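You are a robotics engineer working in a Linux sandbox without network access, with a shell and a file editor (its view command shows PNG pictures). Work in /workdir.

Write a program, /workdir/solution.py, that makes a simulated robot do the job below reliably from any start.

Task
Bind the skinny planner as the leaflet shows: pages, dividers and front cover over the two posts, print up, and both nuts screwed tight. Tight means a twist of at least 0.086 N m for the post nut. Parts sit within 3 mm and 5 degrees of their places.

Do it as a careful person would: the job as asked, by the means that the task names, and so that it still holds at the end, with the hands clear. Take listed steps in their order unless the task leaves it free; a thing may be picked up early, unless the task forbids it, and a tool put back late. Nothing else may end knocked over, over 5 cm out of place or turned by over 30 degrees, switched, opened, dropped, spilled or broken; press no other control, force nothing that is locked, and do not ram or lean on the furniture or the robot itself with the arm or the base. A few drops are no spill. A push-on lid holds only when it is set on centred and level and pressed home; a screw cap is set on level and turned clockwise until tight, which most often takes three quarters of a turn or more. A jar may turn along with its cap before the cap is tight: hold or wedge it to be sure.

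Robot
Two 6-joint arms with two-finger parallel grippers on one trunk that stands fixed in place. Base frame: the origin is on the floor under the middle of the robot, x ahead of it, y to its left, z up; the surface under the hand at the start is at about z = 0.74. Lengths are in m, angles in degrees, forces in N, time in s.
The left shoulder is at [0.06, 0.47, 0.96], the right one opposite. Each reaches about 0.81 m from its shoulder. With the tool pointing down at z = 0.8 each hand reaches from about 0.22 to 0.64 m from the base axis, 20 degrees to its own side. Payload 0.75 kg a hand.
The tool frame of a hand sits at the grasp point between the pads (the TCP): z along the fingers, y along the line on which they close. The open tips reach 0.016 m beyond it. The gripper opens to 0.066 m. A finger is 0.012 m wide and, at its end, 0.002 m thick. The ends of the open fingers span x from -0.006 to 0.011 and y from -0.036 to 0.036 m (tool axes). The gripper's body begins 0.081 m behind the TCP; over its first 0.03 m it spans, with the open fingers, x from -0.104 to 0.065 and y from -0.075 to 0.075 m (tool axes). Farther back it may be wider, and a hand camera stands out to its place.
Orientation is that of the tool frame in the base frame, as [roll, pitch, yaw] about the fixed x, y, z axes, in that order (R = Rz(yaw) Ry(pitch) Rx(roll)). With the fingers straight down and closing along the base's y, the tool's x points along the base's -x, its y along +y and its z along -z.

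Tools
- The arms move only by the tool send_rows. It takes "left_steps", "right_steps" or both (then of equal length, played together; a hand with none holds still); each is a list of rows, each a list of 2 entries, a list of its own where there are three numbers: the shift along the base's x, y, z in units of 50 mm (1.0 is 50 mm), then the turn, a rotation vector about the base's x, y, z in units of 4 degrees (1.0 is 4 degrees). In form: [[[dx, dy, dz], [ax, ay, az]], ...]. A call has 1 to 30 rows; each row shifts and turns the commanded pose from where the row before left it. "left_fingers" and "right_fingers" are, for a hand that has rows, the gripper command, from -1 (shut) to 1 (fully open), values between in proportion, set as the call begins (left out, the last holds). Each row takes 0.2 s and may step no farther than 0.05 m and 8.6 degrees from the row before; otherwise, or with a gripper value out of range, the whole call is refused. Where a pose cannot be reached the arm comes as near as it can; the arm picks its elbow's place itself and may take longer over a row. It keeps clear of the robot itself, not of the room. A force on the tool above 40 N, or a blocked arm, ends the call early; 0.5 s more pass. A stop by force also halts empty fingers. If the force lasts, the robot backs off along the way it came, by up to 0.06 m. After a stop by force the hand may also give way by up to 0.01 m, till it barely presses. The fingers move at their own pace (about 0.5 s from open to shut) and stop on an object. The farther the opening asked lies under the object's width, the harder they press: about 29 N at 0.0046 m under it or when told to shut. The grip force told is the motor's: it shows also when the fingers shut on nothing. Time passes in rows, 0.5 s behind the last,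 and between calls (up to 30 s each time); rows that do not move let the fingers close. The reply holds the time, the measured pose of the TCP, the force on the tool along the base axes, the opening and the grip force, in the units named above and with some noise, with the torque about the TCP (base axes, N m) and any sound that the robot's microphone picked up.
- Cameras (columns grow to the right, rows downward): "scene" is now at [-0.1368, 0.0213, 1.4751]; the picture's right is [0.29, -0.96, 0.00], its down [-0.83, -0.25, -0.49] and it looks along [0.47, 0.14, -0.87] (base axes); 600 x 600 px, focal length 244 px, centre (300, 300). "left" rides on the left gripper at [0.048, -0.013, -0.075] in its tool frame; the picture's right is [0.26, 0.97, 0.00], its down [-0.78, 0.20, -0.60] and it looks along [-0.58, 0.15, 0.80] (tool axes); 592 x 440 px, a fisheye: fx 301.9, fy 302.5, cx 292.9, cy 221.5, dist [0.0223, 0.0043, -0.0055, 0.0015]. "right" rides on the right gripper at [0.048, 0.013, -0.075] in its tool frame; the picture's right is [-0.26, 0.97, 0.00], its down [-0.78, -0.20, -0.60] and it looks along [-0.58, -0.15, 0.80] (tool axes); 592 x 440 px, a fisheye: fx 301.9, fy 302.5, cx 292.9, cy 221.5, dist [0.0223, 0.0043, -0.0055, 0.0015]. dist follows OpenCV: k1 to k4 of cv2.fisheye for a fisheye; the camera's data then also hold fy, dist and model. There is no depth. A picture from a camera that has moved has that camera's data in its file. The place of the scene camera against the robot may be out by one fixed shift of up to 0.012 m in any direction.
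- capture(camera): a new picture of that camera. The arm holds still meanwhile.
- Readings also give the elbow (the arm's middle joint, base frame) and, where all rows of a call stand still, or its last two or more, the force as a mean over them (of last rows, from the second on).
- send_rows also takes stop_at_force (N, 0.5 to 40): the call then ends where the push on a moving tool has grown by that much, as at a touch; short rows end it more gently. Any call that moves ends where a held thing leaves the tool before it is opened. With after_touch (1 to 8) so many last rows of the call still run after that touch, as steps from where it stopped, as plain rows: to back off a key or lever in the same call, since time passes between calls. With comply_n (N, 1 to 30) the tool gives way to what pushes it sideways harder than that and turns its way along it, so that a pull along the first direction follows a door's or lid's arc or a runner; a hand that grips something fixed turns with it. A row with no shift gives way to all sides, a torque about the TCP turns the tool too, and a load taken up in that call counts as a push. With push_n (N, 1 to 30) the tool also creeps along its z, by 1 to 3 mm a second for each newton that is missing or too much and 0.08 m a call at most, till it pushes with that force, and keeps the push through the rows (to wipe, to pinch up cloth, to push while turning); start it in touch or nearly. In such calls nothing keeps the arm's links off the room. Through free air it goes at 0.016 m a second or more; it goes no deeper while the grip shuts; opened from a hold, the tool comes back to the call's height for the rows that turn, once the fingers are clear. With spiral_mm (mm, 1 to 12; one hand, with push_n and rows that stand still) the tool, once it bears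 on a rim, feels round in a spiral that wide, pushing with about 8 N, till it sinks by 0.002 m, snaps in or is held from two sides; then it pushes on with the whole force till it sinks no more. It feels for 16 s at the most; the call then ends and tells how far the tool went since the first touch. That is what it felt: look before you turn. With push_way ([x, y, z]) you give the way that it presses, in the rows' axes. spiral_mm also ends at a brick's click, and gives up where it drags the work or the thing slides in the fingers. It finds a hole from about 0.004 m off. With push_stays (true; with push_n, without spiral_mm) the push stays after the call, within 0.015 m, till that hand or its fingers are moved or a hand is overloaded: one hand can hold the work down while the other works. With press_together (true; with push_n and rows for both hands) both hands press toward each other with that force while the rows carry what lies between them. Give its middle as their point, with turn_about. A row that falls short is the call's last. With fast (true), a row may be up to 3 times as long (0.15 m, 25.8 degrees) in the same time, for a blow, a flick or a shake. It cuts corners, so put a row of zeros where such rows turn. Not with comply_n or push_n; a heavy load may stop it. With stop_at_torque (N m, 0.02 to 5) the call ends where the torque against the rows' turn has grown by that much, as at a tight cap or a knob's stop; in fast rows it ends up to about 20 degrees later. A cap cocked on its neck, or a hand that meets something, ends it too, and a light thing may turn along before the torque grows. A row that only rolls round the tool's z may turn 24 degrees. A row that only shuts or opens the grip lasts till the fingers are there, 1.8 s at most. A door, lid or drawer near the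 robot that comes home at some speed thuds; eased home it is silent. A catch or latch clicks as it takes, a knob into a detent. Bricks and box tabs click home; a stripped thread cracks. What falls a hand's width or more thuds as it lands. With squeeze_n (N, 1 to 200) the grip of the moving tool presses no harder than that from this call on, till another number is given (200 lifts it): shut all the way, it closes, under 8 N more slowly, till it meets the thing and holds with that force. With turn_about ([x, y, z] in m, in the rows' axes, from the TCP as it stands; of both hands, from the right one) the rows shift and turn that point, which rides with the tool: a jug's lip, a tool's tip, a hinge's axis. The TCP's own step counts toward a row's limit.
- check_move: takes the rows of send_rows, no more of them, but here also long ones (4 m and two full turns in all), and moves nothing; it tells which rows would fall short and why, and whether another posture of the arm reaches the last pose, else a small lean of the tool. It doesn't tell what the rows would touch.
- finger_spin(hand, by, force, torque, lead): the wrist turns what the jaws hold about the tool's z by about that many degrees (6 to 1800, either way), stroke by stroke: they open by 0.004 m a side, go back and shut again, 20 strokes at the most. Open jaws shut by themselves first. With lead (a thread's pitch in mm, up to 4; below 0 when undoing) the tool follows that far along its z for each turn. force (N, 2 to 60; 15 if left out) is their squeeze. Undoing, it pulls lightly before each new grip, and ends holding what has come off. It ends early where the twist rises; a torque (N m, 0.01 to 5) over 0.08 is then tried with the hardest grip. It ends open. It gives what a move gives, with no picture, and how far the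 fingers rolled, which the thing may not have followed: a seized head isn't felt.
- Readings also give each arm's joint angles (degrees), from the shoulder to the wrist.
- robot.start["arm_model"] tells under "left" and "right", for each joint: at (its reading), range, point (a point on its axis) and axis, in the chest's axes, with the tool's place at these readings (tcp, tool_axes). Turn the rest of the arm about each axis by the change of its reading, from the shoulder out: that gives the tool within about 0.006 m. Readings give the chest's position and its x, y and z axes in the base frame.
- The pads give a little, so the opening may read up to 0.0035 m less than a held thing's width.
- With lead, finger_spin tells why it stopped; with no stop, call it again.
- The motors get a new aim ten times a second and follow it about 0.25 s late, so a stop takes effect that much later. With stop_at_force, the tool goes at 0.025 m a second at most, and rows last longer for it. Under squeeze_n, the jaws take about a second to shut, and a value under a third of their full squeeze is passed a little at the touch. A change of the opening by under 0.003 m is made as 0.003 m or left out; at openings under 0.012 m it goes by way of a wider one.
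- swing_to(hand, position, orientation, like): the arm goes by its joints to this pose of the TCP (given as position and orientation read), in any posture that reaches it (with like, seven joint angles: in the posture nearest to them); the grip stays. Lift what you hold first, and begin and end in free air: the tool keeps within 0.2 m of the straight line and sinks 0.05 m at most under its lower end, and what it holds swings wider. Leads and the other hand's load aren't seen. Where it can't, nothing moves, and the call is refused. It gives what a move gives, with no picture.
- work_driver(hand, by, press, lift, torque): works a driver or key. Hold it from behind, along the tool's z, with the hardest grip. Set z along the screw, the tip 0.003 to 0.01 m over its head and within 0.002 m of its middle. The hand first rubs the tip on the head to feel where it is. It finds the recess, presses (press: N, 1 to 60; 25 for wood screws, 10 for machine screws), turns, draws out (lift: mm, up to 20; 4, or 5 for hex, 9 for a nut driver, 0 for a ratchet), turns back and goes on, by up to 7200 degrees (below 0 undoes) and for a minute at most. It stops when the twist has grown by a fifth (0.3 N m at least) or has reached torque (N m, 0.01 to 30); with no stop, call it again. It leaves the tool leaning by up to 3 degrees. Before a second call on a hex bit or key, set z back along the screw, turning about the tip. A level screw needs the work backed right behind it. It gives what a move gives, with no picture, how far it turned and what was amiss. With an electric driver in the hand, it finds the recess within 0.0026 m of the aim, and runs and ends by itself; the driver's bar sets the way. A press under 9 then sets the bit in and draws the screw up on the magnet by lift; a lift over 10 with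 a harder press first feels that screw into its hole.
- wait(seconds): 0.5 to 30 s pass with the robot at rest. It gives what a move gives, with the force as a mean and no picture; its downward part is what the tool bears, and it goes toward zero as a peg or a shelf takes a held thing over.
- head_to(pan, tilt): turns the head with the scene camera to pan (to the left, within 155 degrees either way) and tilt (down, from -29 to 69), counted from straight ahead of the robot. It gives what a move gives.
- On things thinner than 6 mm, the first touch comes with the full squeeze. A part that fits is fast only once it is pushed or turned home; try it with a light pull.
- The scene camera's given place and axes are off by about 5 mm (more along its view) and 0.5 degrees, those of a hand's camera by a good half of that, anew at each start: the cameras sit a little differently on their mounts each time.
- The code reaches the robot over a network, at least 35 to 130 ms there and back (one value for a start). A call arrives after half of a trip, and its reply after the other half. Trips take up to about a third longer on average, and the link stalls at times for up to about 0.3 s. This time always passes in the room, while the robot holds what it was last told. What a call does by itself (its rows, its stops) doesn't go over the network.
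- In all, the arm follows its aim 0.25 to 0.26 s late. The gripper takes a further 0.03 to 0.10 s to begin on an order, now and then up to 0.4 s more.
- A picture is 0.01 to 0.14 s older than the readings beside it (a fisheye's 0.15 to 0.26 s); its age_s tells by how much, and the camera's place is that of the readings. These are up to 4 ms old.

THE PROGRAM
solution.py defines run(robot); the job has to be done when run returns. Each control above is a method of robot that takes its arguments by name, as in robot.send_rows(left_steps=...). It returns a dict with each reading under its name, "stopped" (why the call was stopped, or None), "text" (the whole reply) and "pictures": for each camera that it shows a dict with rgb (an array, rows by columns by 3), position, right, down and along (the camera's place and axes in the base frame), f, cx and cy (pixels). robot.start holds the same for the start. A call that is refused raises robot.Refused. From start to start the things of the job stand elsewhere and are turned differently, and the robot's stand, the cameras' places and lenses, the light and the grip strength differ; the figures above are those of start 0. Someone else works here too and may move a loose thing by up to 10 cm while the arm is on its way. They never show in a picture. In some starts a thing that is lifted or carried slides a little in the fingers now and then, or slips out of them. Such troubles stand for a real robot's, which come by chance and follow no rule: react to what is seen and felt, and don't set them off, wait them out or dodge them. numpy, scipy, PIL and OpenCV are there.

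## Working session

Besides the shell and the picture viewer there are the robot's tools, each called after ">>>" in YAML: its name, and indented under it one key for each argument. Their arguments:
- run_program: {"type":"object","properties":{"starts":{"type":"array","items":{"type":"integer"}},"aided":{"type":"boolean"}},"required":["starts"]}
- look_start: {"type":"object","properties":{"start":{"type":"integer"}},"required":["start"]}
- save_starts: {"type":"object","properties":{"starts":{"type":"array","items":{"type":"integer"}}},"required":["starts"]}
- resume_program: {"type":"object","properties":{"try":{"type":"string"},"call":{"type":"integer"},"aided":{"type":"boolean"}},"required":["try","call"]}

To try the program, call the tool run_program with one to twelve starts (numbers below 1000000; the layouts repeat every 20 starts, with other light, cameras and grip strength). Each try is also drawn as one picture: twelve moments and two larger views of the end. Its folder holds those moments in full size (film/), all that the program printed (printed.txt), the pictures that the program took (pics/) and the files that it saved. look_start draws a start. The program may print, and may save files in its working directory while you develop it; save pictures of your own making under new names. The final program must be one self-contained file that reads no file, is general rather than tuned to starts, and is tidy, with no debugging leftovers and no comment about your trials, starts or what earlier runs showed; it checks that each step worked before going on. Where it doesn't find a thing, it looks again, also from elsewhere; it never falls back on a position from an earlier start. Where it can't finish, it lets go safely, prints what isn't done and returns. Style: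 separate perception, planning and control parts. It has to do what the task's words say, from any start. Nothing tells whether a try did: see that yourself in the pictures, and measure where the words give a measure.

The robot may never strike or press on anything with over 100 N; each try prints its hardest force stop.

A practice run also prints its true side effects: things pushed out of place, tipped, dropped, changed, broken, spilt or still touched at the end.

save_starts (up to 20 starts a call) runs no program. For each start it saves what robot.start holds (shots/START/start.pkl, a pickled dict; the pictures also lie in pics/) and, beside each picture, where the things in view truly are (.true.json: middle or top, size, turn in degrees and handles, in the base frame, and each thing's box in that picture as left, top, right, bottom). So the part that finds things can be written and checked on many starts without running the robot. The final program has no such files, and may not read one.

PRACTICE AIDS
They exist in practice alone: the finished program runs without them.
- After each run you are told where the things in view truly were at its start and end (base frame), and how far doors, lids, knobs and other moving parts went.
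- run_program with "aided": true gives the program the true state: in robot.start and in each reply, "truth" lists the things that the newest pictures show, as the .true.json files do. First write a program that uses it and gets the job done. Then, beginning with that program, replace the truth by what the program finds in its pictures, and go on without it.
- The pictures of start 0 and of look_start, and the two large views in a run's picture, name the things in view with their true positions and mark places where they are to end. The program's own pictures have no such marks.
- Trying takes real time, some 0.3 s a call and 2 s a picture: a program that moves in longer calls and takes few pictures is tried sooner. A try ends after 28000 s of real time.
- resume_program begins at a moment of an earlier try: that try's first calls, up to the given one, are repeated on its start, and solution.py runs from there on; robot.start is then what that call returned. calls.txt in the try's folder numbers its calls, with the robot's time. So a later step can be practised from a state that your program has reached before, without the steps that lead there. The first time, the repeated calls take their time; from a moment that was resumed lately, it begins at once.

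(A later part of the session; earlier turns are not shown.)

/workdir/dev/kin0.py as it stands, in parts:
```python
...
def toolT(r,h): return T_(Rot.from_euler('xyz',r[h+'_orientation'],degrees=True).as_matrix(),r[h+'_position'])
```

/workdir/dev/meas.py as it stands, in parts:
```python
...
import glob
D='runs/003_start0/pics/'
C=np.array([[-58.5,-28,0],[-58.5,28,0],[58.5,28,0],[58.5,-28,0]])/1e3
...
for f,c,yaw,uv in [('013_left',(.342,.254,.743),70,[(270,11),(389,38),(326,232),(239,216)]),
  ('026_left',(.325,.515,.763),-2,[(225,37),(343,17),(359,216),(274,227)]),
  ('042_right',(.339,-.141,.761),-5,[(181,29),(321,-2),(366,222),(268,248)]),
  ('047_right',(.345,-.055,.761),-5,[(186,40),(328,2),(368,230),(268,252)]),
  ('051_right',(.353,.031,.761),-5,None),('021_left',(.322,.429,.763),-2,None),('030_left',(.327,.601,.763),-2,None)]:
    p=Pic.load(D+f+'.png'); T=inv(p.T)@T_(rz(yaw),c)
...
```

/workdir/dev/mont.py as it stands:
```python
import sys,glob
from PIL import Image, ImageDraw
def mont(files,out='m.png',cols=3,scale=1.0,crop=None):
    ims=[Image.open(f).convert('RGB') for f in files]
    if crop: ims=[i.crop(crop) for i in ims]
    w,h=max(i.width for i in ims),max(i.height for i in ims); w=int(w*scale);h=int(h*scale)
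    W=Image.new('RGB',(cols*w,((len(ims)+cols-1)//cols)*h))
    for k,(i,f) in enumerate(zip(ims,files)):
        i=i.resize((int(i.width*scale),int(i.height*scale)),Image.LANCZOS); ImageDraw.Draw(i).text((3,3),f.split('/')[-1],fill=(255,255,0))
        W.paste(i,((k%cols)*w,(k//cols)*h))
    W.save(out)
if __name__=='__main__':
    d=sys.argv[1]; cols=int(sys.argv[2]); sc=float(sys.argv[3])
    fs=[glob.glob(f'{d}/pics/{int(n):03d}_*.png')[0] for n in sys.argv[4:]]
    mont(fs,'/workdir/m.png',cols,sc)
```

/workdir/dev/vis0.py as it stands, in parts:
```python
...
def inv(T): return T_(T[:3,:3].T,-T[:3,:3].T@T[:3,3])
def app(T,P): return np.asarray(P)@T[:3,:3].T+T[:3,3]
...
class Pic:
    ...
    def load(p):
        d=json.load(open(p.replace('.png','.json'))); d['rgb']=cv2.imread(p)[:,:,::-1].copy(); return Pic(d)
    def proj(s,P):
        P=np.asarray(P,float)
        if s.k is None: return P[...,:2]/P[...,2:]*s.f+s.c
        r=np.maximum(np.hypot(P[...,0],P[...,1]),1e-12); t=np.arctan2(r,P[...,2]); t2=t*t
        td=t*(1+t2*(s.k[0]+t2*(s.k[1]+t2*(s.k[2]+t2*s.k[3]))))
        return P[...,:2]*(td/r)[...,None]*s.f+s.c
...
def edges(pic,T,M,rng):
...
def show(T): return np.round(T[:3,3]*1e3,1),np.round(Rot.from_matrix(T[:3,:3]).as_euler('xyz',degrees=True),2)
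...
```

```bash
cd /workdir; grep -A12 "^t=2[0-2]" runs/006_start9/printed.txt | head -24; ls runs/006_start9/pics | grep png | tr '\n' ' '; python3 - <<'EOF'
import pickle
L=pickle.load(open('runs/006_start9/log.pkl','rb'))
for t,c,r,l in L[-3:]: print(t,[(x['name'],x['centre'],x['yaw']) for x in r['truth'] if 'strip' in x['name']])
EOF
python3 dev/mont.py runs/006_start9 3 1 4 8 12 19 21 23 43 46 49
```

```text
t=20.6 left cmd [0.391 0.454 0.765] err mm [-0.4 -1.7  6.8] deg [-0.6 -0.6 -0.3] F [0.8, -0.8, 4.9] w 0.0551 None [] 3.8s
time: 20.6
left_position: [0.3906, 0.4523, 0.7718]
left_orientation: [-179.4, 0.6, 179.7]
left_wrist_force: [0.8, -0.8, 4.9]
left_mean force: [0.74, -0.23, 4.53]
left_wrist_torque: [-0.23, 0.1, -0.08]
left_grip_width: 0.0551
left_gripper_force: 23.8
left_joint angles: [2.7, 20.5, 0.0, 125.4, 1.0, 33.4, 1.6]
left_elbow: [0.221, 0.4622, 1.22]
right_position: [0.2724, -0.0949, 1.0733]
right_orientation: [-179.0, -0.8, -179.7]
--
t=22.5 left cmd [0.391 0.454 0.81 ] err mm [-8.5 -1.3 -2.5] deg [-0.6  0.8 -0.3] F [-1.1, -1.3, -6.8] w 0.0551 None [] 3.7s
snap 9 up left 1.4s
t=24.3 left cmd [0.391 0.454 0.765] err mm [-0.2 -1.9  7.1] deg [-0.7 -0.9 -0.1] F [0.7, -0.4, 5.5] w 0.0551 None [] 3.5s
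t=26.7 left cmd [0.391 0.454 0.765] err mm [ 0.1 -2.   7.1] deg [-0.7 -1.1 -0.1] F [3.3, 0.0, -0.1] w 0.066 None [] 4.3s
t=27.9 left cmd [0.391 0.454 0.85 ] err mm [-7.3 -1.6 -3.4] deg [-0.7  0.9 -0.3] F [-0.9, 0.0, -5.5] w 0.066 None [] 1.6s
t=29.1 left cmd [0.3 0.5 0.9] err mm [ 1.5 -2.5  3.7] deg [-0.7 -0.3 -0.1] F [6.4, -0.7, -0.1] w 0.066 None [] 1.5s
t=31.4 right cmd [ 0.35 -0.3   0.82] err mm [-2.2 -1.5  8.4] deg [ 0.8 -0.4  0.2] F [0.2, 1.8, 4.0] w 0.066 None [] 2.3s
t=33.0 right cmd [ 0.35 -0.3   0.82] err mm [-2.3 -1.5  6.9] deg [ 0.8 -0.3  0.2] F [0.8, 0.7, 4.0] w 0.066 None [] 1.7s
snap 10 1 right 1.6s
t=34.8 right cmd [ 0.35 -0.3   0.82] err mm [-2.7 -1.8  6.4] deg [ 0.8 -0.3  0.2] F [2.0, 1.5, 2.5] w 0.053 None [] 2.0s
000_left.png 000_right.png 000_scene.png 004_left.png 007_left.png 009_left.png 011_left.png 014_left.png 016_left.png 020_left.png 022_left.png 024_left.png 027_left.png 036_right.png 038_right.png 040_right.png 043_right.png 045_right.png 047_right.png 051_right.png 054_right.png 058_right.png teal tab divider [('striped front cover', [0.405, -0.021, 0.759], -90.0)]
striped front cover [('striped front cover', [0.405, -0.021, 0.759], -90.0)]
orange tab divider [('striped front cover', [0.405, -0.021, 0.759], -90.0)]Traceback (most recent call last):
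  File "/workdir/dev/mont.py", line 14, in <module>
    fs=[glob.glob(f'{d}/pics/{int(n):03d}_*.png')[0] for n in sys.argv[4:]]
        ~~~~~~~~~~~~~~~~~~~~~~~~~~~~~~~~~~~~~~~~~^^^
IndexError: list index out of range
```

View /workdir/m.png

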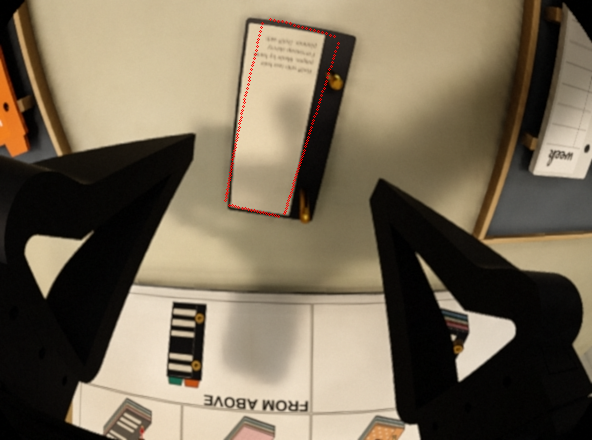

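```bash
cd /workdir; python3 dev/mont.py runs/006_start9 3 1 4 9 14 22 24 27 51 54 58
```

```text
(no output)
```

View /workdir/m.png

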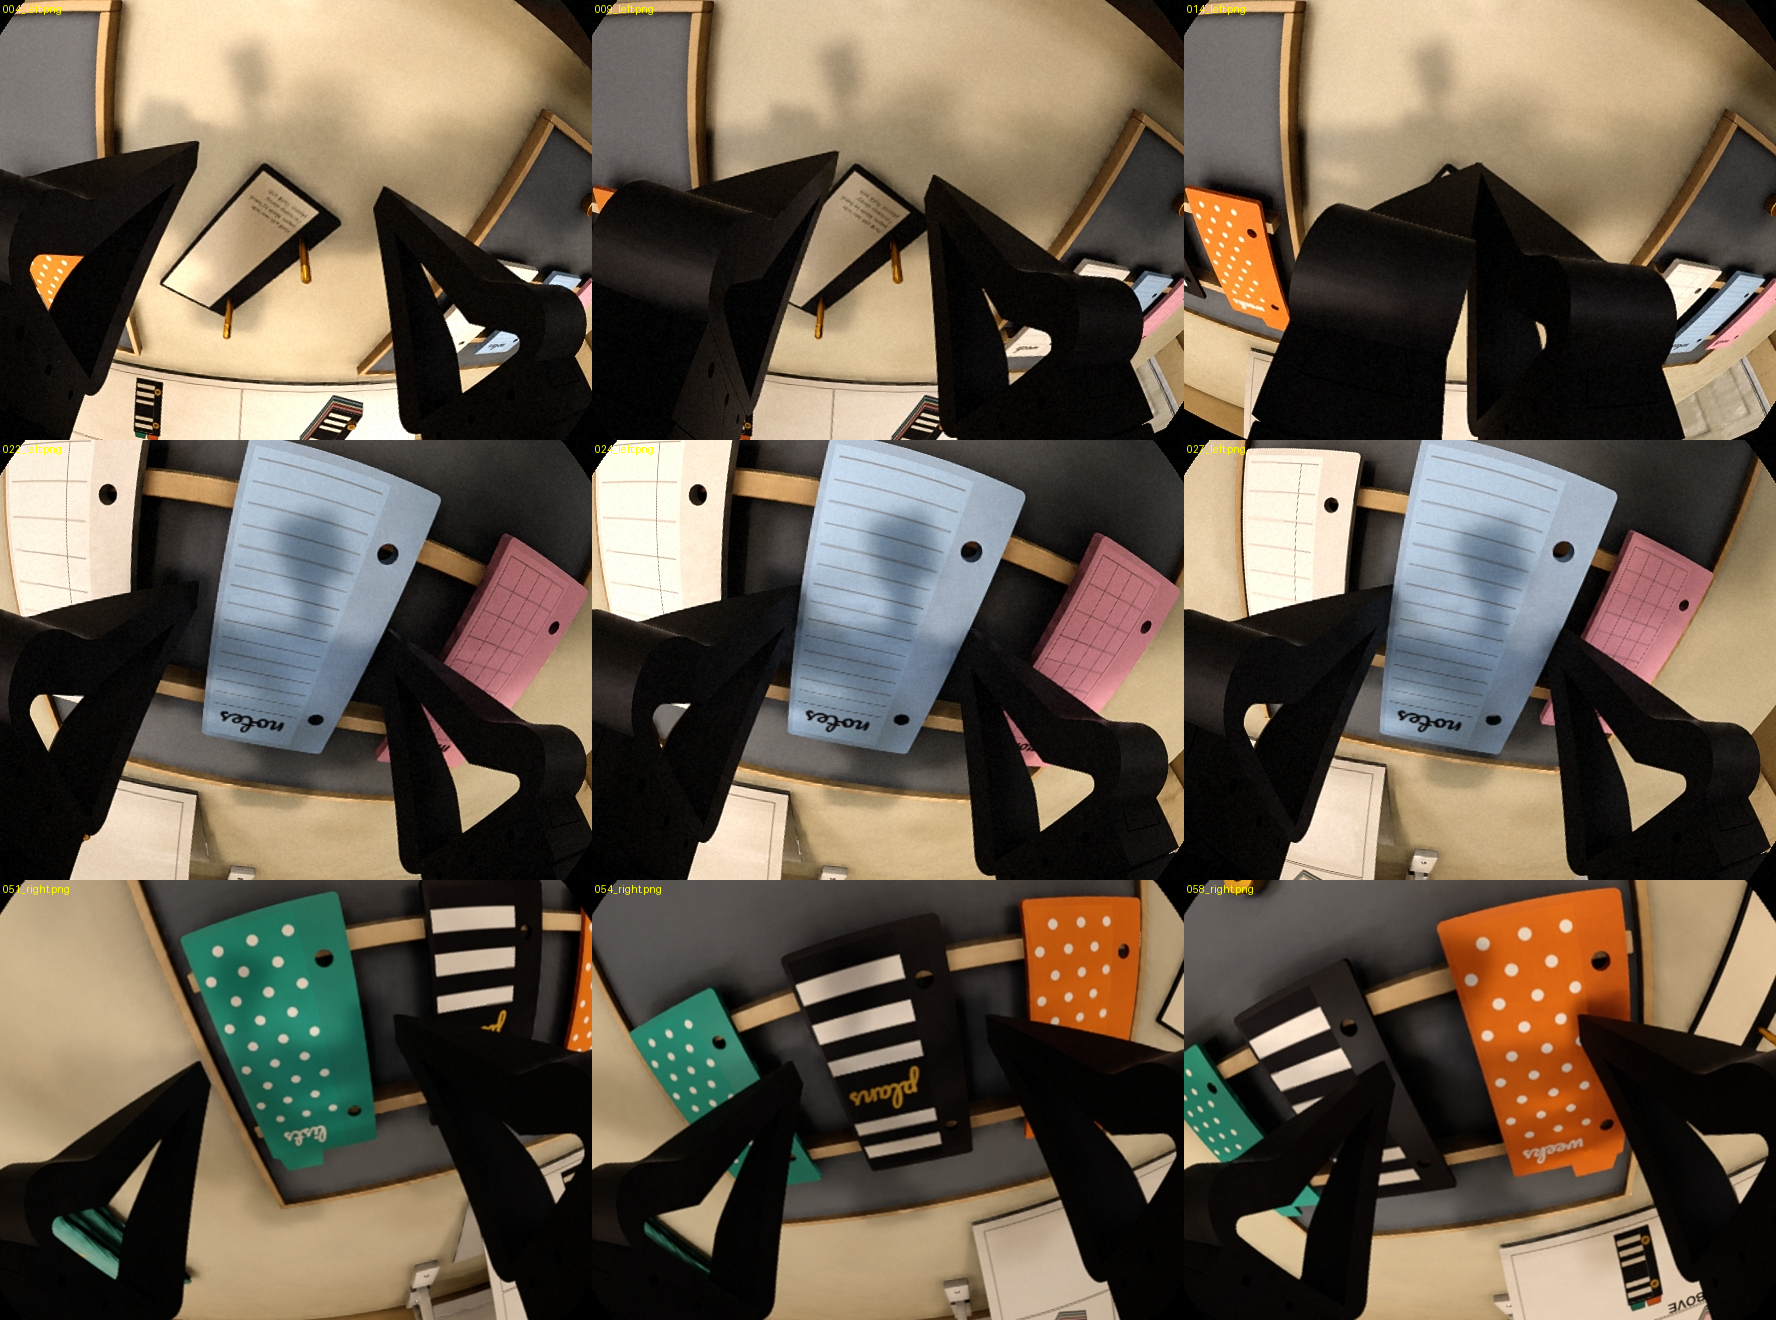

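```bash
cd /workdir; python3 - <<'EOF'
import sys; sys.path.insert(0,'dev')
from vis1 import *
import pickle
exec(open('dev/kin0.py').read())
L=pickle.load(open('runs/006_start9/log.pkl','rb'))
tiles=[]
for k in (0,2,10,12):
    t,c,r,l=L[k]; p=Pic(r['pictures'][c]); X=inv(toolT(l,c))@p.T; w=l[c+'_grip_width']/2
    if k in(0,10): print(c,show(X),X[:3,:3])
    row=[]
    for sgn in (-1,1):
        u=p.proj(app(inv(X),[0,sgn*w,.016])); x0,y0=int(u[0])-35,int(u[1])-25
        im=cv2.resize(p.rgb[y0:y0+70,x0:x0+70],None,fx=6,fy=6,interpolation=cv2.INTER_CUBIC)
        im=(255*(im/255.)**.55).astype(np.uint8)
        for x in (-.006,0,.006,.011):
            for z in (.016,.006):
                v=(p.proj(app(inv(X),[x,sgn*w,z]))-[x0,y0]+.5)*6
                cv2.circle(im,tuple(v.astype(int)),2,(255,0,0) if z>.01 else (0,255,0),-1)
        tiles.append(im)
cv2.imwrite('m.png',np.vstack([np.hstack(tiles[:4]),np.hstack(tiles[4:])])[:,:,::-1])
EOF
```

```text
left (array([ 48.4, -12.8, -74.4]), array([-36.54,   0.11,  75.07])) [[ 0.25755973 -0.77659954 -0.57494011]
 [ 0.96626057  0.2058544   0.15480461]
 [-0.00186724 -0.5954134   0.80341732]]
right (array([ 47.7,  12.9, -75.5]), array([-3.6550e+01,  1.0000e-02,  1.0477e+02])) [[-2.55023757e-01 -7.76792252e-01 -5.75809588e-01]
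 [ 9.66934778e-01 -2.04957921e-01 -1.51754360e-01]
 [-1.35125354e-04 -5.95471283e-01  8.03376582e-01]]
```

View /workdir/m.png

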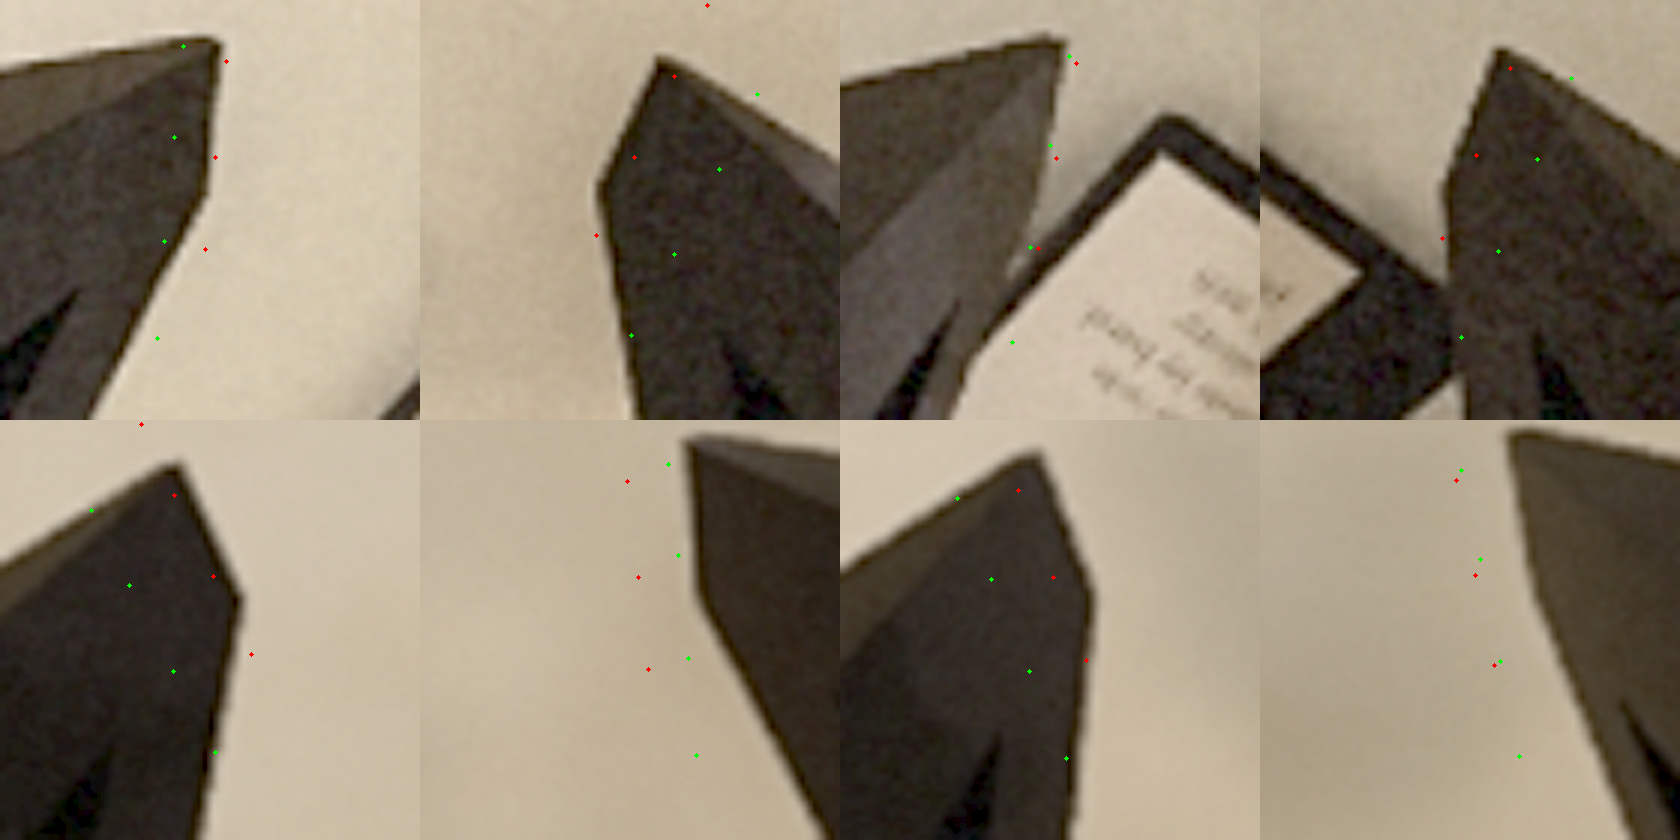

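```bash
mkdir -p /workdir/src; cd /workdir; cat > src/a_head.py <<'EOF'
"""Binds the skinny planner: six sheets over the two posts of the back cover, then two nuts.

Lengths are in metres and angles in radians unless a name or comment says otherwise.
A pose is a 4 x 4 matrix. A sheet's frame lies in the middle of its printed face, with x
towards its heading, y towards its holes and z out of the print.
"""
from dataclasses import dataclass, field

import cv2
import numpy as np
from scipy.spatial.transform import Rotation

MM = 1e-3
DEG = np.pi / 180


# ======================================================================================
# Geometry
# ======================================================================================

def pose(rotation=np.eye(3), position=(0, 0, 0)):
    matrix = np.eye(4)
    matrix[:3, :3] = rotation
    matrix[:3, 3] = position
    return matrix


def turn(vector):
    return Rotation.from_rotvec(vector).as_matrix()


def shift(x=0.0, y=0.0, z=0.0):
    return pose(position=(x, y, z))


def flat_pose(x, y, z, yaw):
    return pose(turn([0, 0, yaw]), (x, y, z))


def inverse(matrix):
    return pose(matrix[:3, :3].T, -matrix[:3, :3].T @ matrix[:3, 3])


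def carry(matrix, points):
    return np.asarray(points) @ matrix[:3, :3].T + matrix[:3, 3]


def nudge(vector):
    """The pose for a small shift and turn, given as six numbers."""
    return pose(turn(vector[3:6]), vector[:3])


def as_vector(matrix):
    return np.r_[matrix[:3, 3], Rotation.from_matrix(matrix[:3, :3]).as_rotvec()]


def difference(to, start):
    """Shift and turn from one pose to another, in the axes that both are given in."""
    return as_vector(pose(to[:3, :3] @ start[:3, :3].T, to[:3, 3] - start[:3, 3]))


def nearest_rotation(matrix):
    u, _, vt = np.linalg.svd(matrix)
    return u @ vt


def yaw_of(matrix):
    return np.arctan2(matrix[1, 0], matrix[0, 0])


def tilt_of(matrix):
    return np.arccos(np.clip(matrix[2, 2], -1, 1))


def levelled(matrix, z=None):
    return flat_pose(matrix[0, 3], matrix[1, 3], matrix[2, 3] if z is None else z, yaw_of(matrix))


def wrapped(angle):
    return (angle + np.pi) % (2 * np.pi) - np.pi


def unit(vectors):
    return vectors / np.maximum(np.linalg.norm(vectors, axis=-1, keepdims=True), 1e-12)


def jacobian(function, at, steps):
    value = function(at)
    columns = [(function(at + step) - value) / size for step, size in zip(np.diag(steps), steps)]
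    return value, np.array(columns).T


EOF
cat > src/c_fit.py <<'EOF'
# ======================================================================================
# Perception
# ======================================================================================

class Picture:
    """An image with its lens. Points and rays are in the camera's own frame."""

    def __init__(self, data):
        self.image = cv2.GaussianBlur(np.asarray(data["rgb"], np.float32), (0, 0), 0.5)
        self.focal = np.array([data["f"], data.get("fy", data["f"])])
        self.centre = np.array([data["cx"], data["cy"]])
        self.fisheye = np.array(data["dist"]) if data.get("model") == "fisheye" else None
        axes = np.array([data["right"], data["down"], data["along"]]).T
        self.pose = pose(nearest_rotation(axes), data["position"])
        self.free = np.ones(self.image.shape[:2], np.uint8)

    def project(self, points):
        if self.fisheye is None:
            return points[..., :2] / np.maximum(points[..., 2:], 1e-6) * self.focal + self.centre
        radius = np.maximum(np.hypot(points[..., 0], points[..., 1]), 1e-12)
        angle = np.arctan2(radius, points[..., 2])
        bent = angle * np.polyval(np.r_[self.fisheye[::-1], 1], angle ** 2)
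        return points[..., :2] * (bent / radius)[..., None] * self.focal + self.centre

    def sample(self, pixels, method=cv2.INTER_CUBIC):
        pixels = np.clip(pixels, -50, 2000).astype(np.float32)
        return cv2.remap(self.image, pixels[..., 0], pixels[..., 1], method)

    def shows(self, pixels):
        """Which of these pixels lie in the picture and aren't hidden by the hand."""
        column, row = np.moveaxis(np.round(np.clip(pixels, -50, 2000)).astype(int), -1, 0)
        rows, columns = self.free.shape
        inside = (column > 2) & (row > 2) & (column < columns - 3) & (row < rows - 3)
        return inside & (self.free[row.clip(0, rows - 1), column.clip(0, columns - 1)] > 0)


@dataclass
class Fit:
    """Where a set of edges lies in the camera's frame, and how well the picture bears it out."""
    pose: np.ndarray
    support: float
    visible: float
    information: np.ndarray


def edge_points(edges, in_camera):
    """The edges' points as the camera sees them: a wall that faces it ends at its foot."""
    points = edges[:, POINT].copy()
    eye = inverse(in_camera)[:3, 3]
    points[:, 2] -= edges[:, WALL] * (((eye - points) * edges[:, OUTWARD]).sum(1) > 0)
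    return points


def seek_edges(picture, points, edges, in_camera, reach):
    """Looks across each edge, within `reach` pixels, for the nearest clear step in colour."""
    def direction(vectors):
        return unit(picture.project(carry(in_camera, points + 0.1 * MM * vectors)) - pixels)

    pixels = picture.project(carry(in_camera, points))
    along = direction(edges[:, ALONG])
    across = along[:, ::-1] * [1, -1]
    across *= np.sign((direction(edges[:, OUTWARD]) * across).sum(1))[:, None]
    offsets = np.arange(-reach - 1.5, reach + 1.51, 0.25)
    line = pixels[:, None] + across[:, None] * offsets[None, :, None]
    profile = sum(picture.sample(line + side * along[:, None]) for side in (-0.8, 0, 0.8)) / 3
    fall = profile[:, :-8] - profile[:, 8:]
    offsets = offsets[4:-4]
    polarity = np.sign(fall.sum(2))
    strength = np.linalg.norm(fall, axis=2) * (polarity * edges[:, POLARITY, None] >= 0)
    rows = np.arange(len(edges))
    best = (strength * np.exp(-0.5 * (offsets / (0.8 * reach)) ** 2)).argmax(1)
    for _ in range(4):
        best = best.clip(2, len(offsets) - 3)
        best += np.stack([strength[rows, best + k] for k in (-1, 0, 1)]).argmax(0) - 1
    best = best.clip(2, len(offsets) - 3)
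    before, peak, after = (strength[rows, best + k] for k in (-2, 0, 2))
    fraction = np.clip(0.5 * (before - after) / np.minimum(before - 2 * peak + after, -1e-6), -1, 1)
    found = pixels + across * (offsets[best] + 0.5 * fraction)[:, None]
    visible = picture.shows(pixels)
    clear = visible & (peak > 10) & (peak >= before) & (peak >= after)
    return found, across, polarity[rows, best], clear, visible


def fit_edges(picture, edges, guess, spread, reaches=(8, 5, 3, 2, 2)):
    """Moves `guess` (by about `spread` at most) till the edges lie on those in the picture.

    A seventh unknown is how far bright areas bloom into dark ones.
    """
    prior = np.diag(np.r_[spread, 0.3] ** -2.0)
    state = np.zeros(7)
    for reach in reaches:
        in_camera = guess @ nudge(state)
        points = edge_points(edges, in_camera)
        found, across, polarity, clear, visible = seek_edges(picture, points, edges, in_camera, reach)
        if clear.sum() < 8:
            return Fit(guess, 0.0, visible.mean(), np.zeros((6, 6)))

        def misses(x):
            pixels = picture.project(carry(guess @ nudge(x), points[clear]))
            return ((pixels - found[clear]) * across[clear]).sum(1) + x[6] * polarity[clear]

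        miss, slope = jacobian(misses, state, [1e-5] * 3 + [1e-4] * 3 + [1e-3])
        step = np.zeros(7)
        for scale in reach / np.array([1, 2, 3, 5, 6]):
            weight = 0.25 / scale ** 2 / (1 + ((miss + slope @ step) / scale) ** 2) ** 2
            normal = (slope.T * weight) @ slope
            step = -np.linalg.solve(normal + prior, (slope.T * weight) @ miss + prior @ state)
        state = state + step
    support = (np.abs(miss + slope @ step) < 0.7).sum() / visible.sum()
    return Fit(guess @ nudge(state), support, visible.mean(), normal[:6, :6])


EOF
cat > src/b_edges.py <<'EOF'
# ======================================================================================
# The parts and the gripper
# ======================================================================================

# An edge is a row of numbers: a point on it, its direction, the way out of the area that it
# bounds, whether that area is the brighter (1) or the darker side (-1), and the wall under it.
POINT, ALONG, OUTWARD, POLARITY, WALL = slice(0, 3), slice(3, 6), slice(6, 9), 9, 10


def line_edges(start, end, outward, polarity=0, wall=0.0, trim=1.5, pitch=1.5):
    """Edges along a line that is given in millimetres."""
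    start, end = np.array(start, float), np.array(end, float)
    length = np.linalg.norm(end - start)
    along = (end - start) / length
    places = np.linspace(trim, length - trim, max(2, int((length - 2 * trim) / pitch) + 1))
    return np.array([[*(start + along * s) * MM, *along, *outward, polarity, wall] for s in places])


def outline_edges(corners, **options):
    """Edges round a flat polygon whose corners (millimetres) run counter-clockwise."""
    corners = np.c_[corners, np.zeros(len(corners))]
    return np.vstack([line_edges(a, b, np.cross(unit(b - a), [0, 0, 1]), **options)
                      for a, b in zip(corners, np.roll(corners, -1, 0))
                      if np.linalg.norm(b - a) > 4])


def circle_edges(x, y, radius, polarity=0, count=16, wall=0.0):
    """Edges round a flat circle that is given in millimetres."""
    return np.array([[(x + radius * np.cos(a)) * MM, (y + radius * np.sin(a)) * MM, 0,
                      -np.sin(a), np.cos(a), 0, np.cos(a), np.sin(a), 0, polarity, wall]
                     for a in (np.arange(count) + 0.5) * 2 * np.pi / count])


def box(x0, x1, y0, y1):
    return [(x0, y0), (x1, y0), (x1, y1), (x0, y1)]


EOF
cat > dev/load.py <<'EOF'
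import json,glob,pickle,sys,os
for _f in sorted(glob.glob('/workdir/src/*.py')): exec(compile(open(_f).read(),_f,'exec'))
from scipy.optimize import least_squares
np.set_printoptions(precision=2,suppress=True,linewidth=200)
def load(p):
    d=json.load(open(p.replace('.png','.json'))); d['rgb']=cv2.imread(p)[:,:,::-1].copy(); return Picture(d)
def toolT(r,h): return pose(Rotation.from_euler('xyz',r[h+'_orientation'],degrees=True).as_matrix(),r[h+'_position'])
def show(T): return '%s %s'%(np.round(T[:3,3]*1e3,1),np.round(Rotation.from_matrix(T[:3,:3]).as_euler('xyz',degrees=True),2))
def overlay(pic,T,M,im=None,k=2,col=(255,0,0)):
    if im is None: im=cv2.resize(pic.image.clip(0,255).astype(np.uint8),None,fx=k,fy=k,interpolation=cv2.INTER_CUBIC)
    for u in pic.project(carry(T,edge_points(M,T))): cv2.circle(im,tuple(np.round((u+.5)*k-.5).astype(int)),0,col,2)
    return im
def tile(ims,cols,out='/workdir/m.png'):
    h=max(i.shape[0] for i in ims); w=max(i.shape[1] for i in ims)
    W=np.zeros((h*((len(ims)+cols-1)//cols),w*cols,3),np.uint8)
    for k,i in enumerate(ims): W[(k//cols)*h:(k//cols)*h+i.shape[0],(k%cols)*w:(k%cols)*w+i.shape[1]]=i.clip(0,255)
    cv2.imwrite(out,W[:,:,::-1])
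def rect(pic,T,xr,yr,res,z=0):
    X,Y=np.meshgrid(np.arange(xr[0],xr[1],res),np.arange(yr[1],yr[0],-res))
    return pic.sample(pic.project(carry(T,np.stack([X,Y,np.full_like(X,z)],-1)))).clip(0,255).astype(np.uint8)
EOF
cat > dev/finger.py <<'EOF'
exec(open('/workdir/dev/load.py').read())
X={}
for h in ('left','right'):
    A=np.array([inverse(toolT(d,h))@Picture(d['pictures'][h]).pose for d in (pickle.load(open(f'shots/{s}/start.pkl','rb')) for s in range(20))])
    m=A.mean(0); X[h]=pose(nearest_rotation(m[:3,:3]),m[:3,3]); print(h,show(X[h]),A[:,:3,3].std(0)*1e3)
# A near tip corner, B far tip corner, C up the far inner edge, D up the outer near edge
def model(p,w):
    A=np.array([p[0],0,16]);B=np.array([p[1],0,16]);C=np.array([p[2],p[3],-24]);A2=np.array([p[4],p[5],16]);D=np.array([p[6],p[7],-4])
    out=[]
    for s in (1,-1):
        f=lambda P:(P+[0,w*500,0])*[1,s,1]
        for a,b,o,n in ((A,B,[0,-s,0],8),(B,C,[-1,0,0],24),(A2,D,[1,0,0],16)):
            a,b=f(a),f(b); al=unit(b-a)
            out+=[[*((a+(b-a)*t)*MM),*al,*o,-1,0] for t in np.linspace(.12,.9,n)]
    return np.array(out)
p=np.array([6,-3,-6,0,6,1.5,11,8.])
V=[]
L=pickle.load(open('runs/006_start9/log.pkl','rb'))
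for k in (0,1,2,3): V.append((('r9','left'),Picture(L[k][2]['pictures']['left']),L[k][3]['left_grip_width']))
for k in (10,11,12,13): V.append((('r9','right'),Picture(L[k][2]['pictures']['right']),L[k][3]['right_grip_width']))
n0=len(V)
for s in range(20):
    d=pickle.load(open(f'shots/{s}/start.pkl','rb'))
    for h in ('left','right'): V.append(((s,h),Picture(d['pictures'][h]),.066))
keys=list(dict.fromkeys(v[0] for v in V)); C={k:np.zeros(6) for k in keys}
SP=np.array([.002]*3+[.005]*3)
def T(k,c): return inverse(X[k[1]]@nudge(c))
for it,(reach,use) in enumerate([(14,n0),(8,n0),(4,n0),(2,n0),(12,99),(7,99),(4,99),(2,99),(2,99)]):
    obs=[]
    for k,pic,w in V[:use]:
        M=model(p,w); f,a,pol,clear,vis=seek_edges(pic,M[:,POINT],M,T(k,C[k]),reach); obs.append((k,pic,w,f,a,clear))
    ks=list(dict.fromkeys(o[0] for o in obs))
    for sc in (reach/2,reach/4,reach/6):
        H=np.zeros((8+6*len(ks),)*2); g=np.zeros(len(H)); rr=[]
        for k,pic,w,f,a,c in obs:
            fn=lambda x:((pic.project(carry(T(k,x[8:]),model(x[:8],w)[c,:3]))-f[c])*a[c]).sum(1)
            r,J=jacobian(fn,np.r_[p,C[k]],[1e-2]*8+[1e-5]*6); wt=1/(1+(r/sc)**2)**2/sc**2/4
            i=np.r_[0:8,8+6*ks.index(k)+np.arange(6)]; H[np.ix_(i,i)]+=(J.T*wt)@J; g[i]+=(J.T*wt)@r; rr.append(np.mean(np.abs(r)<.5))
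        pr=np.r_[[1/100]*8,np.tile(SP**-2,len(ks))]; x=np.r_[np.zeros(8),np.concatenate([C[k] for k in ks])]
        d=-np.linalg.solve(H+np.diag(pr),g+pr*x); p=p+d[:8]
        for j,k in enumerate(ks): C[k]=C[k]+d[8+6*j:14+6*j]
    print(it,p,np.mean(rr),np.min(rr))
E=np.array([np.r_[(X[k[1]]@nudge(C[k]))[:3,3]*1e3-X[k[1]][:3,3]*1e3,C[k][3:]/DEG] for k in keys])
for k,e in list(zip(keys,E))[:22]: print(k,e)
print(E.mean(0),E.std(0)); print(np.array(rr))
tile([overlay(pic,T(k,C[k]),model(p,w),k=1) for k,pic,w in V[:8:2]+V[8:10]],3)
EOF
python3 dev/finger.py
```

```text
left [ 48.1 -12.8 -74.4] [-36.63  -0.    75.17] [0.17 0.18 0.15]
right [ 48.2  12.8 -75.2] [-36.64  -0.   104.84] [0.57 0.33 0.35]
0 [  6.79  -2.44 -13.45   2.78   7.57   1.71  11.85   9.65] 0.6656255512810074 0.5
1 [  6.79  -2.3  -16.26   3.82   7.57   1.85  11.59  10.52] 0.9688415750915751 0.9
2 [  6.85  -2.3  -16.51   3.91   7.56   1.88  11.56  10.61] 0.983443493538297 0.9213483146067416
3 [  6.9   -2.3  -16.52   3.9    7.56   1.89  11.57  10.6 ] 0.9914946680426556 0.9647058823529412
4 [  7.6   -1.62 -15.89   3.92   8.19   2.6   12.35  10.81] 0.5804569223652098 0.0
5 [  8.81  -1.61 -15.83   3.89   8.2    2.27  12.28  10.67] 0.8071844783362184 0.0
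6 [  9.2   -1.58 -15.79   3.88   8.21   2.2   12.29  10.6 ] 0.8962358022234954 0.2222222222222222
7 [ 10.86  -1.57 -15.76   3.87   8.21   2.18  12.29  10.56] 0.9416037698027212 0.36363636363636365
8 [ 11.    -1.57 -15.75   3.87   8.2    2.19  12.3   10.54] 0.946589489833677 0.2727272727272727
('r9', 'left') [ 2.27  1.02 -1.99  0.2   0.03 -0.08]
('r9', 'right') [-0.99 -2.29  2.44 -0.07  0.02 -0.19]
(0, 'left') [ 1.43 -0.98 -2.36 -0.04 -0.11  0.28]
(0, 'right') [-0.92  2.62 -1.1  -0.19  0.04  0.11]
(1, 'left') [ 0.14  0.15 -1.79  0.06  0.18 -0.04]
(1, 'right') [-2.42 -1.19  0.88  0.   -0.08  0.06]
(2, 'left') [-2.37  0.77 -1.15 -0.1   0.11 -0.02]
(2, 'right') [ 0.96 -2.29  0.49 -0.07 -0.06 -0.11]
(3, 'left') [-2.09 -1.16  1.45 -0.08 -0.05 -0.02]
(3, 'right') [ 0.72  0.2  -1.52  0.02 -0.05 -0.03]
(4, 'left') [ 0.64  2.66 -3.35 -0.03  0.15 -0.  ]
(4, 'right') [-1.43  0.59 -0.01 -0.03  0.05  0.03]
(5, 'left') [-0.71  1.49 -1.48  0.03  0.17 -0.17]
(5, 'right') [-0.57  1.72 -1.09  0.03  0.12  0.02]
(6, 'left') [-0.91 -0.18 -3.55 -0.09 -0.03  0.3 ]
(6, 'right') [-1.18  0.84 -0.56  0.07 -0.01 -0.06]
(7, 'left') [ 0.34 -1.42 -3.23 -0.07 -0.07  0.09]
(7, 'right') [0.02 0.53 0.6  0.03 0.08 0.08]
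(8, 'left') [ 2.17  2.18 -1.6  -0.17  0.1   0.14]
(8, 'right') [ 0.16  0.02  1.83  0.05  0.15 -0.35]
(9, 'left') [ 2.41  0.94 -1.79  0.06  0.04 -0.11]
(9, 'right') [-1.02 -2.19  2.4  -0.08 -0.02 -0.15]
[-0.    0.18 -0.7  -0.02  0.05  0.03] [1.6  1.45 1.88 0.08 0.08 0.15]
[1.   0.99 0.98 0.96 1.   1.   1.   1.   1.   0.96 1.   0.96 0.98 0.92 0.95 0.68 0.98 0.92 0.93 1.   0.98 0.97 0.96 0.95 0.97 0.98 0.99 1.   0.99 0.95 1.   0.95 0.97 1.   0.95 1.   0.95 0.95 0.98
 1.   0.95 0.97 0.27 0.94 0.96 0.84 0.88 0.98]
```

View /workdir/m.png

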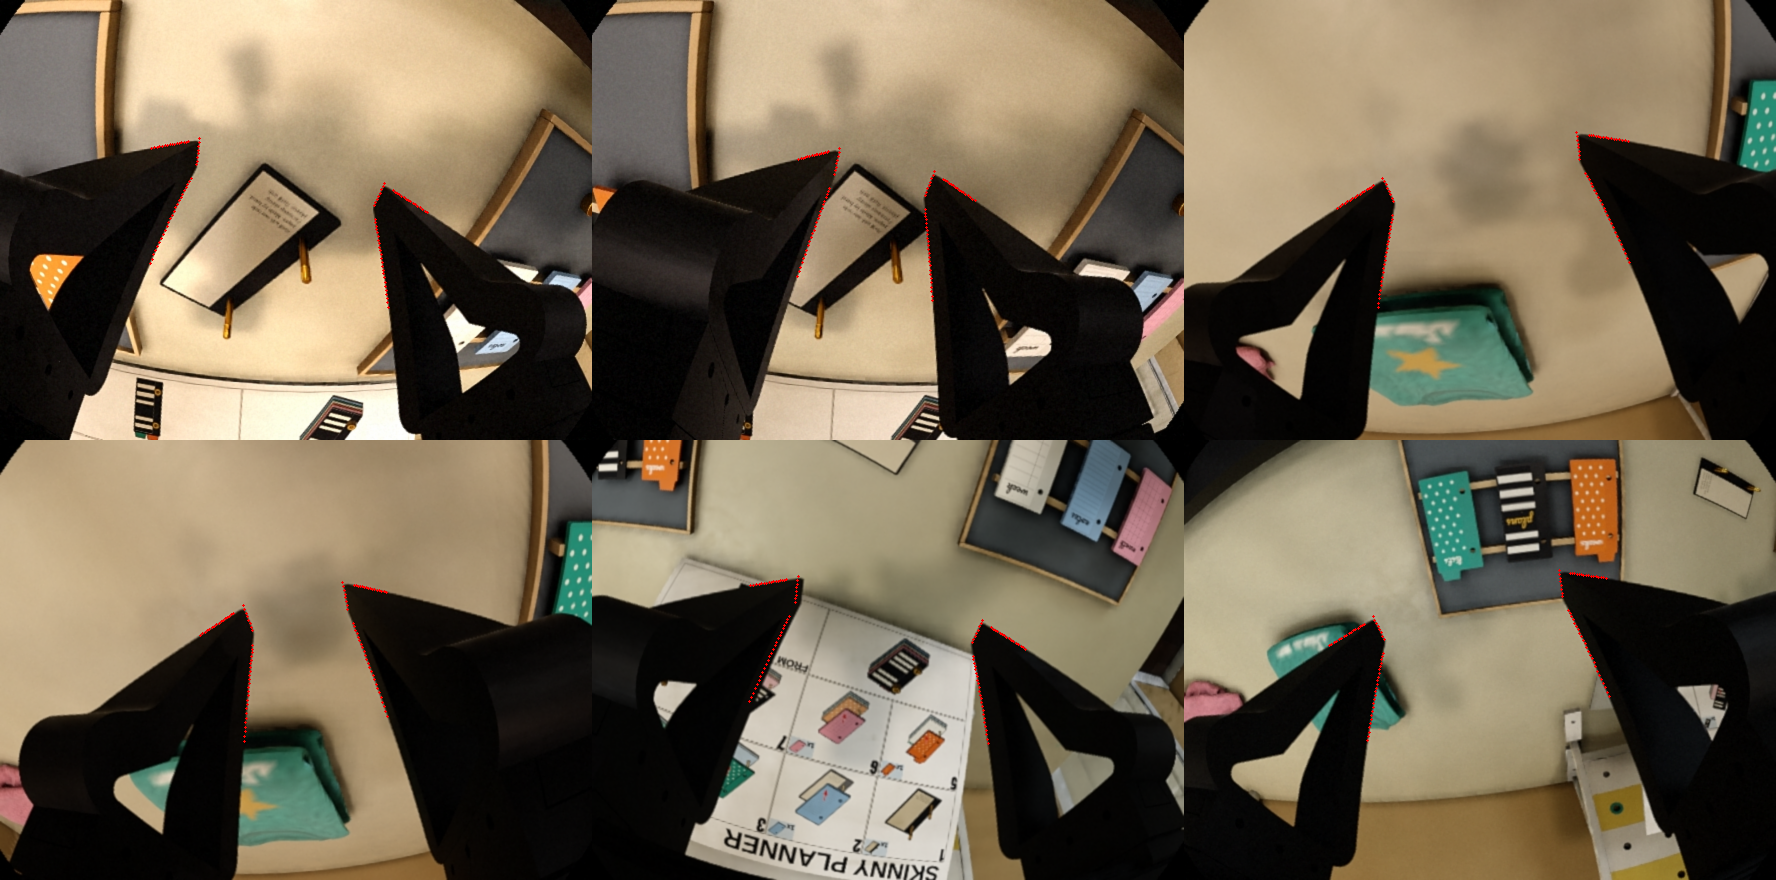

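```bash
cd /workdir; cat > dev/geom.py <<'EOF'
exec(open('/workdir/dev/load.py').read())
def holes(p): return np.vstack([circle_edges(s*p[0],p[1],p[2],-1) for s in (-1,1)])
def out(t,pol=0): return outline_edges(box(-58.5,58.5,-28,28),polarity=pol,wall=t*MM,trim=4,pitch=2)
def page(p): return np.vstack([out(5,1),holes(p)])
def div(p):
    o=out(3); o=o[o[:,0]<.058]
    d=[circle_edges(p[3]+p[4]*(i+.5*(j%2)),p[5]-p[6]*j,p[7],1,8) for j in range(6) for i in range(5-j%2)]
    return np.vstack([o,holes(p)]+d)
def stripes(p):
    o=out(3,-1)
    s=[outline_edges(box(-4,4,-19,19),polarity=1) for k in range(5)]
    for k,e in enumerate(s):
        e[:,0]=(p[8+2*k]+(e[:,0]/MM+4)/8*(p[9+2*k]-p[8+2*k]))*MM; e[:,1]=(p[18]+(e[:,1]/MM+19)/38*(p[19]-p[18]))*MM
    return np.vstack([o]+s)
p=np.array([36,18.3,3.2,-49,20,8.6,6.3,2, -47.5,-39,-30.5,-22,-13.5,-6,22,30,38,46.5,-26.25,12.3])
A='runs/003_start0/pics/';B='runs/006_start9/pics/'
V=[(A+'026_left',page,(.3251,.5177,.7591,1.5)),(A+'028_left',page,(.3251,.5177,.7591,1.5)),(A+'021_left',page,(.3216,.435,.7578,1.6)),(A+'023_left',page,(.3216,.435,.7578,1.6)),(A+'030_left',page,(.3288,.6007,.7593,1.4)),(A+'032_left',page,(.3288,.6007,.7593,1.4)),
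 (A+'040_right',div,(.3374,-.1435,.7577,-4.2)),(A+'042_right',div,(.3374,-.1435,.7577,-4.2)),(A+'049_right',div,(.3515,.0285,.7577,-4.2)),(A+'051_right',div,(.3515,.0285,.7577,-4.2)),
 (A+'045_right',stripes,(.3435,-.0575,.7577,-4.2)),(A+'047_right',stripes,(.3435,-.0575,.7577,-4.2)),(B+'054_right',stripes,(.405,-.021,.761,0))]
SP=np.array([.005,.005,.005,.03,.03,.05])
pics=[load(v[0]+'.png') for v in V]; Ts=[]
rs=np.random.RandomState(0)
for pic,(f,m,w) in zip(pics,V):
    best=None
    for k in range(25):
        g=inverse(pic.pose)@flat_pose(*(np.array(w[:3])+rs.randn(3)*.003*(k>0)),(w[3]+rs.randn()*2*(k>0))*DEG)
        F=fit_edges(pic,m(p),g,SP)
        if best is None or F.support>best.support: best=F
    Ts.append(best.pose); print(f[-12:],round(best.support,2),show(pic.pose@best.pose))
for reach in (4,2,2):
    obs=[]
    for pic,(f,m,w),T in zip(pics,V,Ts):
        M=m(p); obs.append(seek_edges(pic,edge_points(M,T),M,T,reach))
    for sc in (reach/2,reach/4,reach/6):
        n=len(p); H=np.zeros((n+7*len(V),)*2); g=np.zeros(len(H))
        for j,(pic,(f,m,w),T,(q,a,pol,c,vis)) in enumerate(zip(pics,V,Ts,obs)):
            fn=lambda x:((pic.project(carry(T@nudge(x[n:]),edge_points(m(x[:n]),T)[c]))-q[c])*a[c]).sum(1)+x[-1]*pol[c]
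            r,J=jacobian(fn,np.r_[p,np.zeros(7)],[1e-2]*n+[1e-5]*7); wt=1/(1+(r/sc)**2)**2/sc**2/4
            i=np.r_[0:n,n+7*j+np.arange(7)]; H[np.ix_(i,i)]+=(J.T*wt)@J; g[i]+=(J.T*wt)@r
        d=-np.linalg.solve(H+np.diag(np.r_[[.01]*n,np.tile([1,1,1,1,1,1,400],len(V))]),g); p=p+d[:n]
        Ts=[T@nudge(d[n+7*j:n+7*j+6]) for j,T in enumerate(Ts)]
    print(p)
for pic,v,T in zip(pics,V,Ts): print(v[0][-12:],show(pic.pose@T))
ims=[]
for k in (7,8,11,12):
    im=rect(pics[k],Ts[k],(-.065,.075),(-.033,.033),1/6000)
    for e in V[k][1](p): cv2.circle(im,(int(round((e[0]+.065)*6000)),int(round((.033-e[1])*6000))),1,(255,0,0),-1)
    ims.append(im)
tile(ims,2)
EOF
python3 dev/geom.py
```

```text
ics/026_left 1.0 [325.1 517.7 758.7] [-0.53  2.12  1.46]
ics/028_left 1.0 [327.2 515.2 753. ] [-0.71  1.88  1.49]
ics/021_left 1.0 [321.6 435.  757.3] [-0.01  1.98  1.58]
ics/023_left 1.0 [325.3 431.6 753.4] [-0.12  1.89  1.51]
ics/030_left 1.0 [328.9 600.7 758.8] [-1.    1.9   1.42]
ics/032_left 1.0 [330.5 599.4 753.6] [-1.03  1.63  1.52]
cs/040_right 1.0 [ 337.9 -145.1  757.9] [-1.63  0.14 -4.42]
cs/042_right 1.0 [ 337.5 -143.4  757.6] [-1.58  0.07 -4.25]
cs/049_right 1.0 [352.7  29.1 760.6] [-1.57 -0.06 -4.91]
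cs/051_right 1.0 [351.5  28.1 755.1] [-1.85 -0.37 -4.81]
cs/045_right 0.8 [345.4 -56.8 760. ] [-0.77 -0.01 -4.48]
cs/047_right 0.8 [345.  -58.3 755.3] [-0.63 -0.15 -4.4 ]
cs/054_right 0.84 [405.  -22.6 761.8] [-0.19  1.93  0.03]
[ 35.95  18.4    3.16 -48.71  19.9    8.75   6.31   1.95 -47.06 -38.33 -30.05 -21.27 -12.89  -5.57  22.32  30.06  38.27  47.06 -26.22  12.14]
[ 35.96  18.41   3.16 -48.73  19.9    8.75   6.31   1.95 -47.07 -38.33 -30.05 -21.27 -12.89  -5.58  22.31  30.05  38.27  47.06 -26.21  12.14]
[ 35.96  18.41   3.16 -48.73  19.9    8.75   6.31   1.95 -47.07 -38.33 -30.05 -21.27 -12.89  -5.58  22.31  30.05  38.27  47.06 -26.21  12.14]
ics/026_left [325.1 517.7 758.9] [-0.47  2.17  1.47]
ics/028_left [327.1 515.2 753.1] [-0.61  1.9   1.49]
ics/021_left [321.6 435.  757.7] [0.1  2.11 1.58]
ics/023_left [325.3 431.6 753.5] [0.01 1.9  1.52]
ics/030_left [328.8 600.7 759.1] [-1.09  1.97  1.41]
ics/032_left [330.5 599.5 753.7] [-1.1   1.64  1.51]
cs/040_right [ 337.8 -145.2  758.1] [-1.31 -0.3  -4.39]
cs/042_right [ 337.3 -143.5  757.7] [-0.98 -0.23 -4.21]
cs/049_right [352.6  29.1 760.8] [-1.31 -0.48 -4.88]
cs/051_right [351.4  28.  755.3] [-1.16 -0.56 -4.78]
cs/045_right [344.9 -56.7 760.2] [-0.87 -0.41 -4.46]
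cs/047_right [344.5 -58.2 755.5] [-0.69 -0.37 -4.37]
cs/054_right [404.5 -22.6 761.9] [-0.12  1.7   0.08]
```

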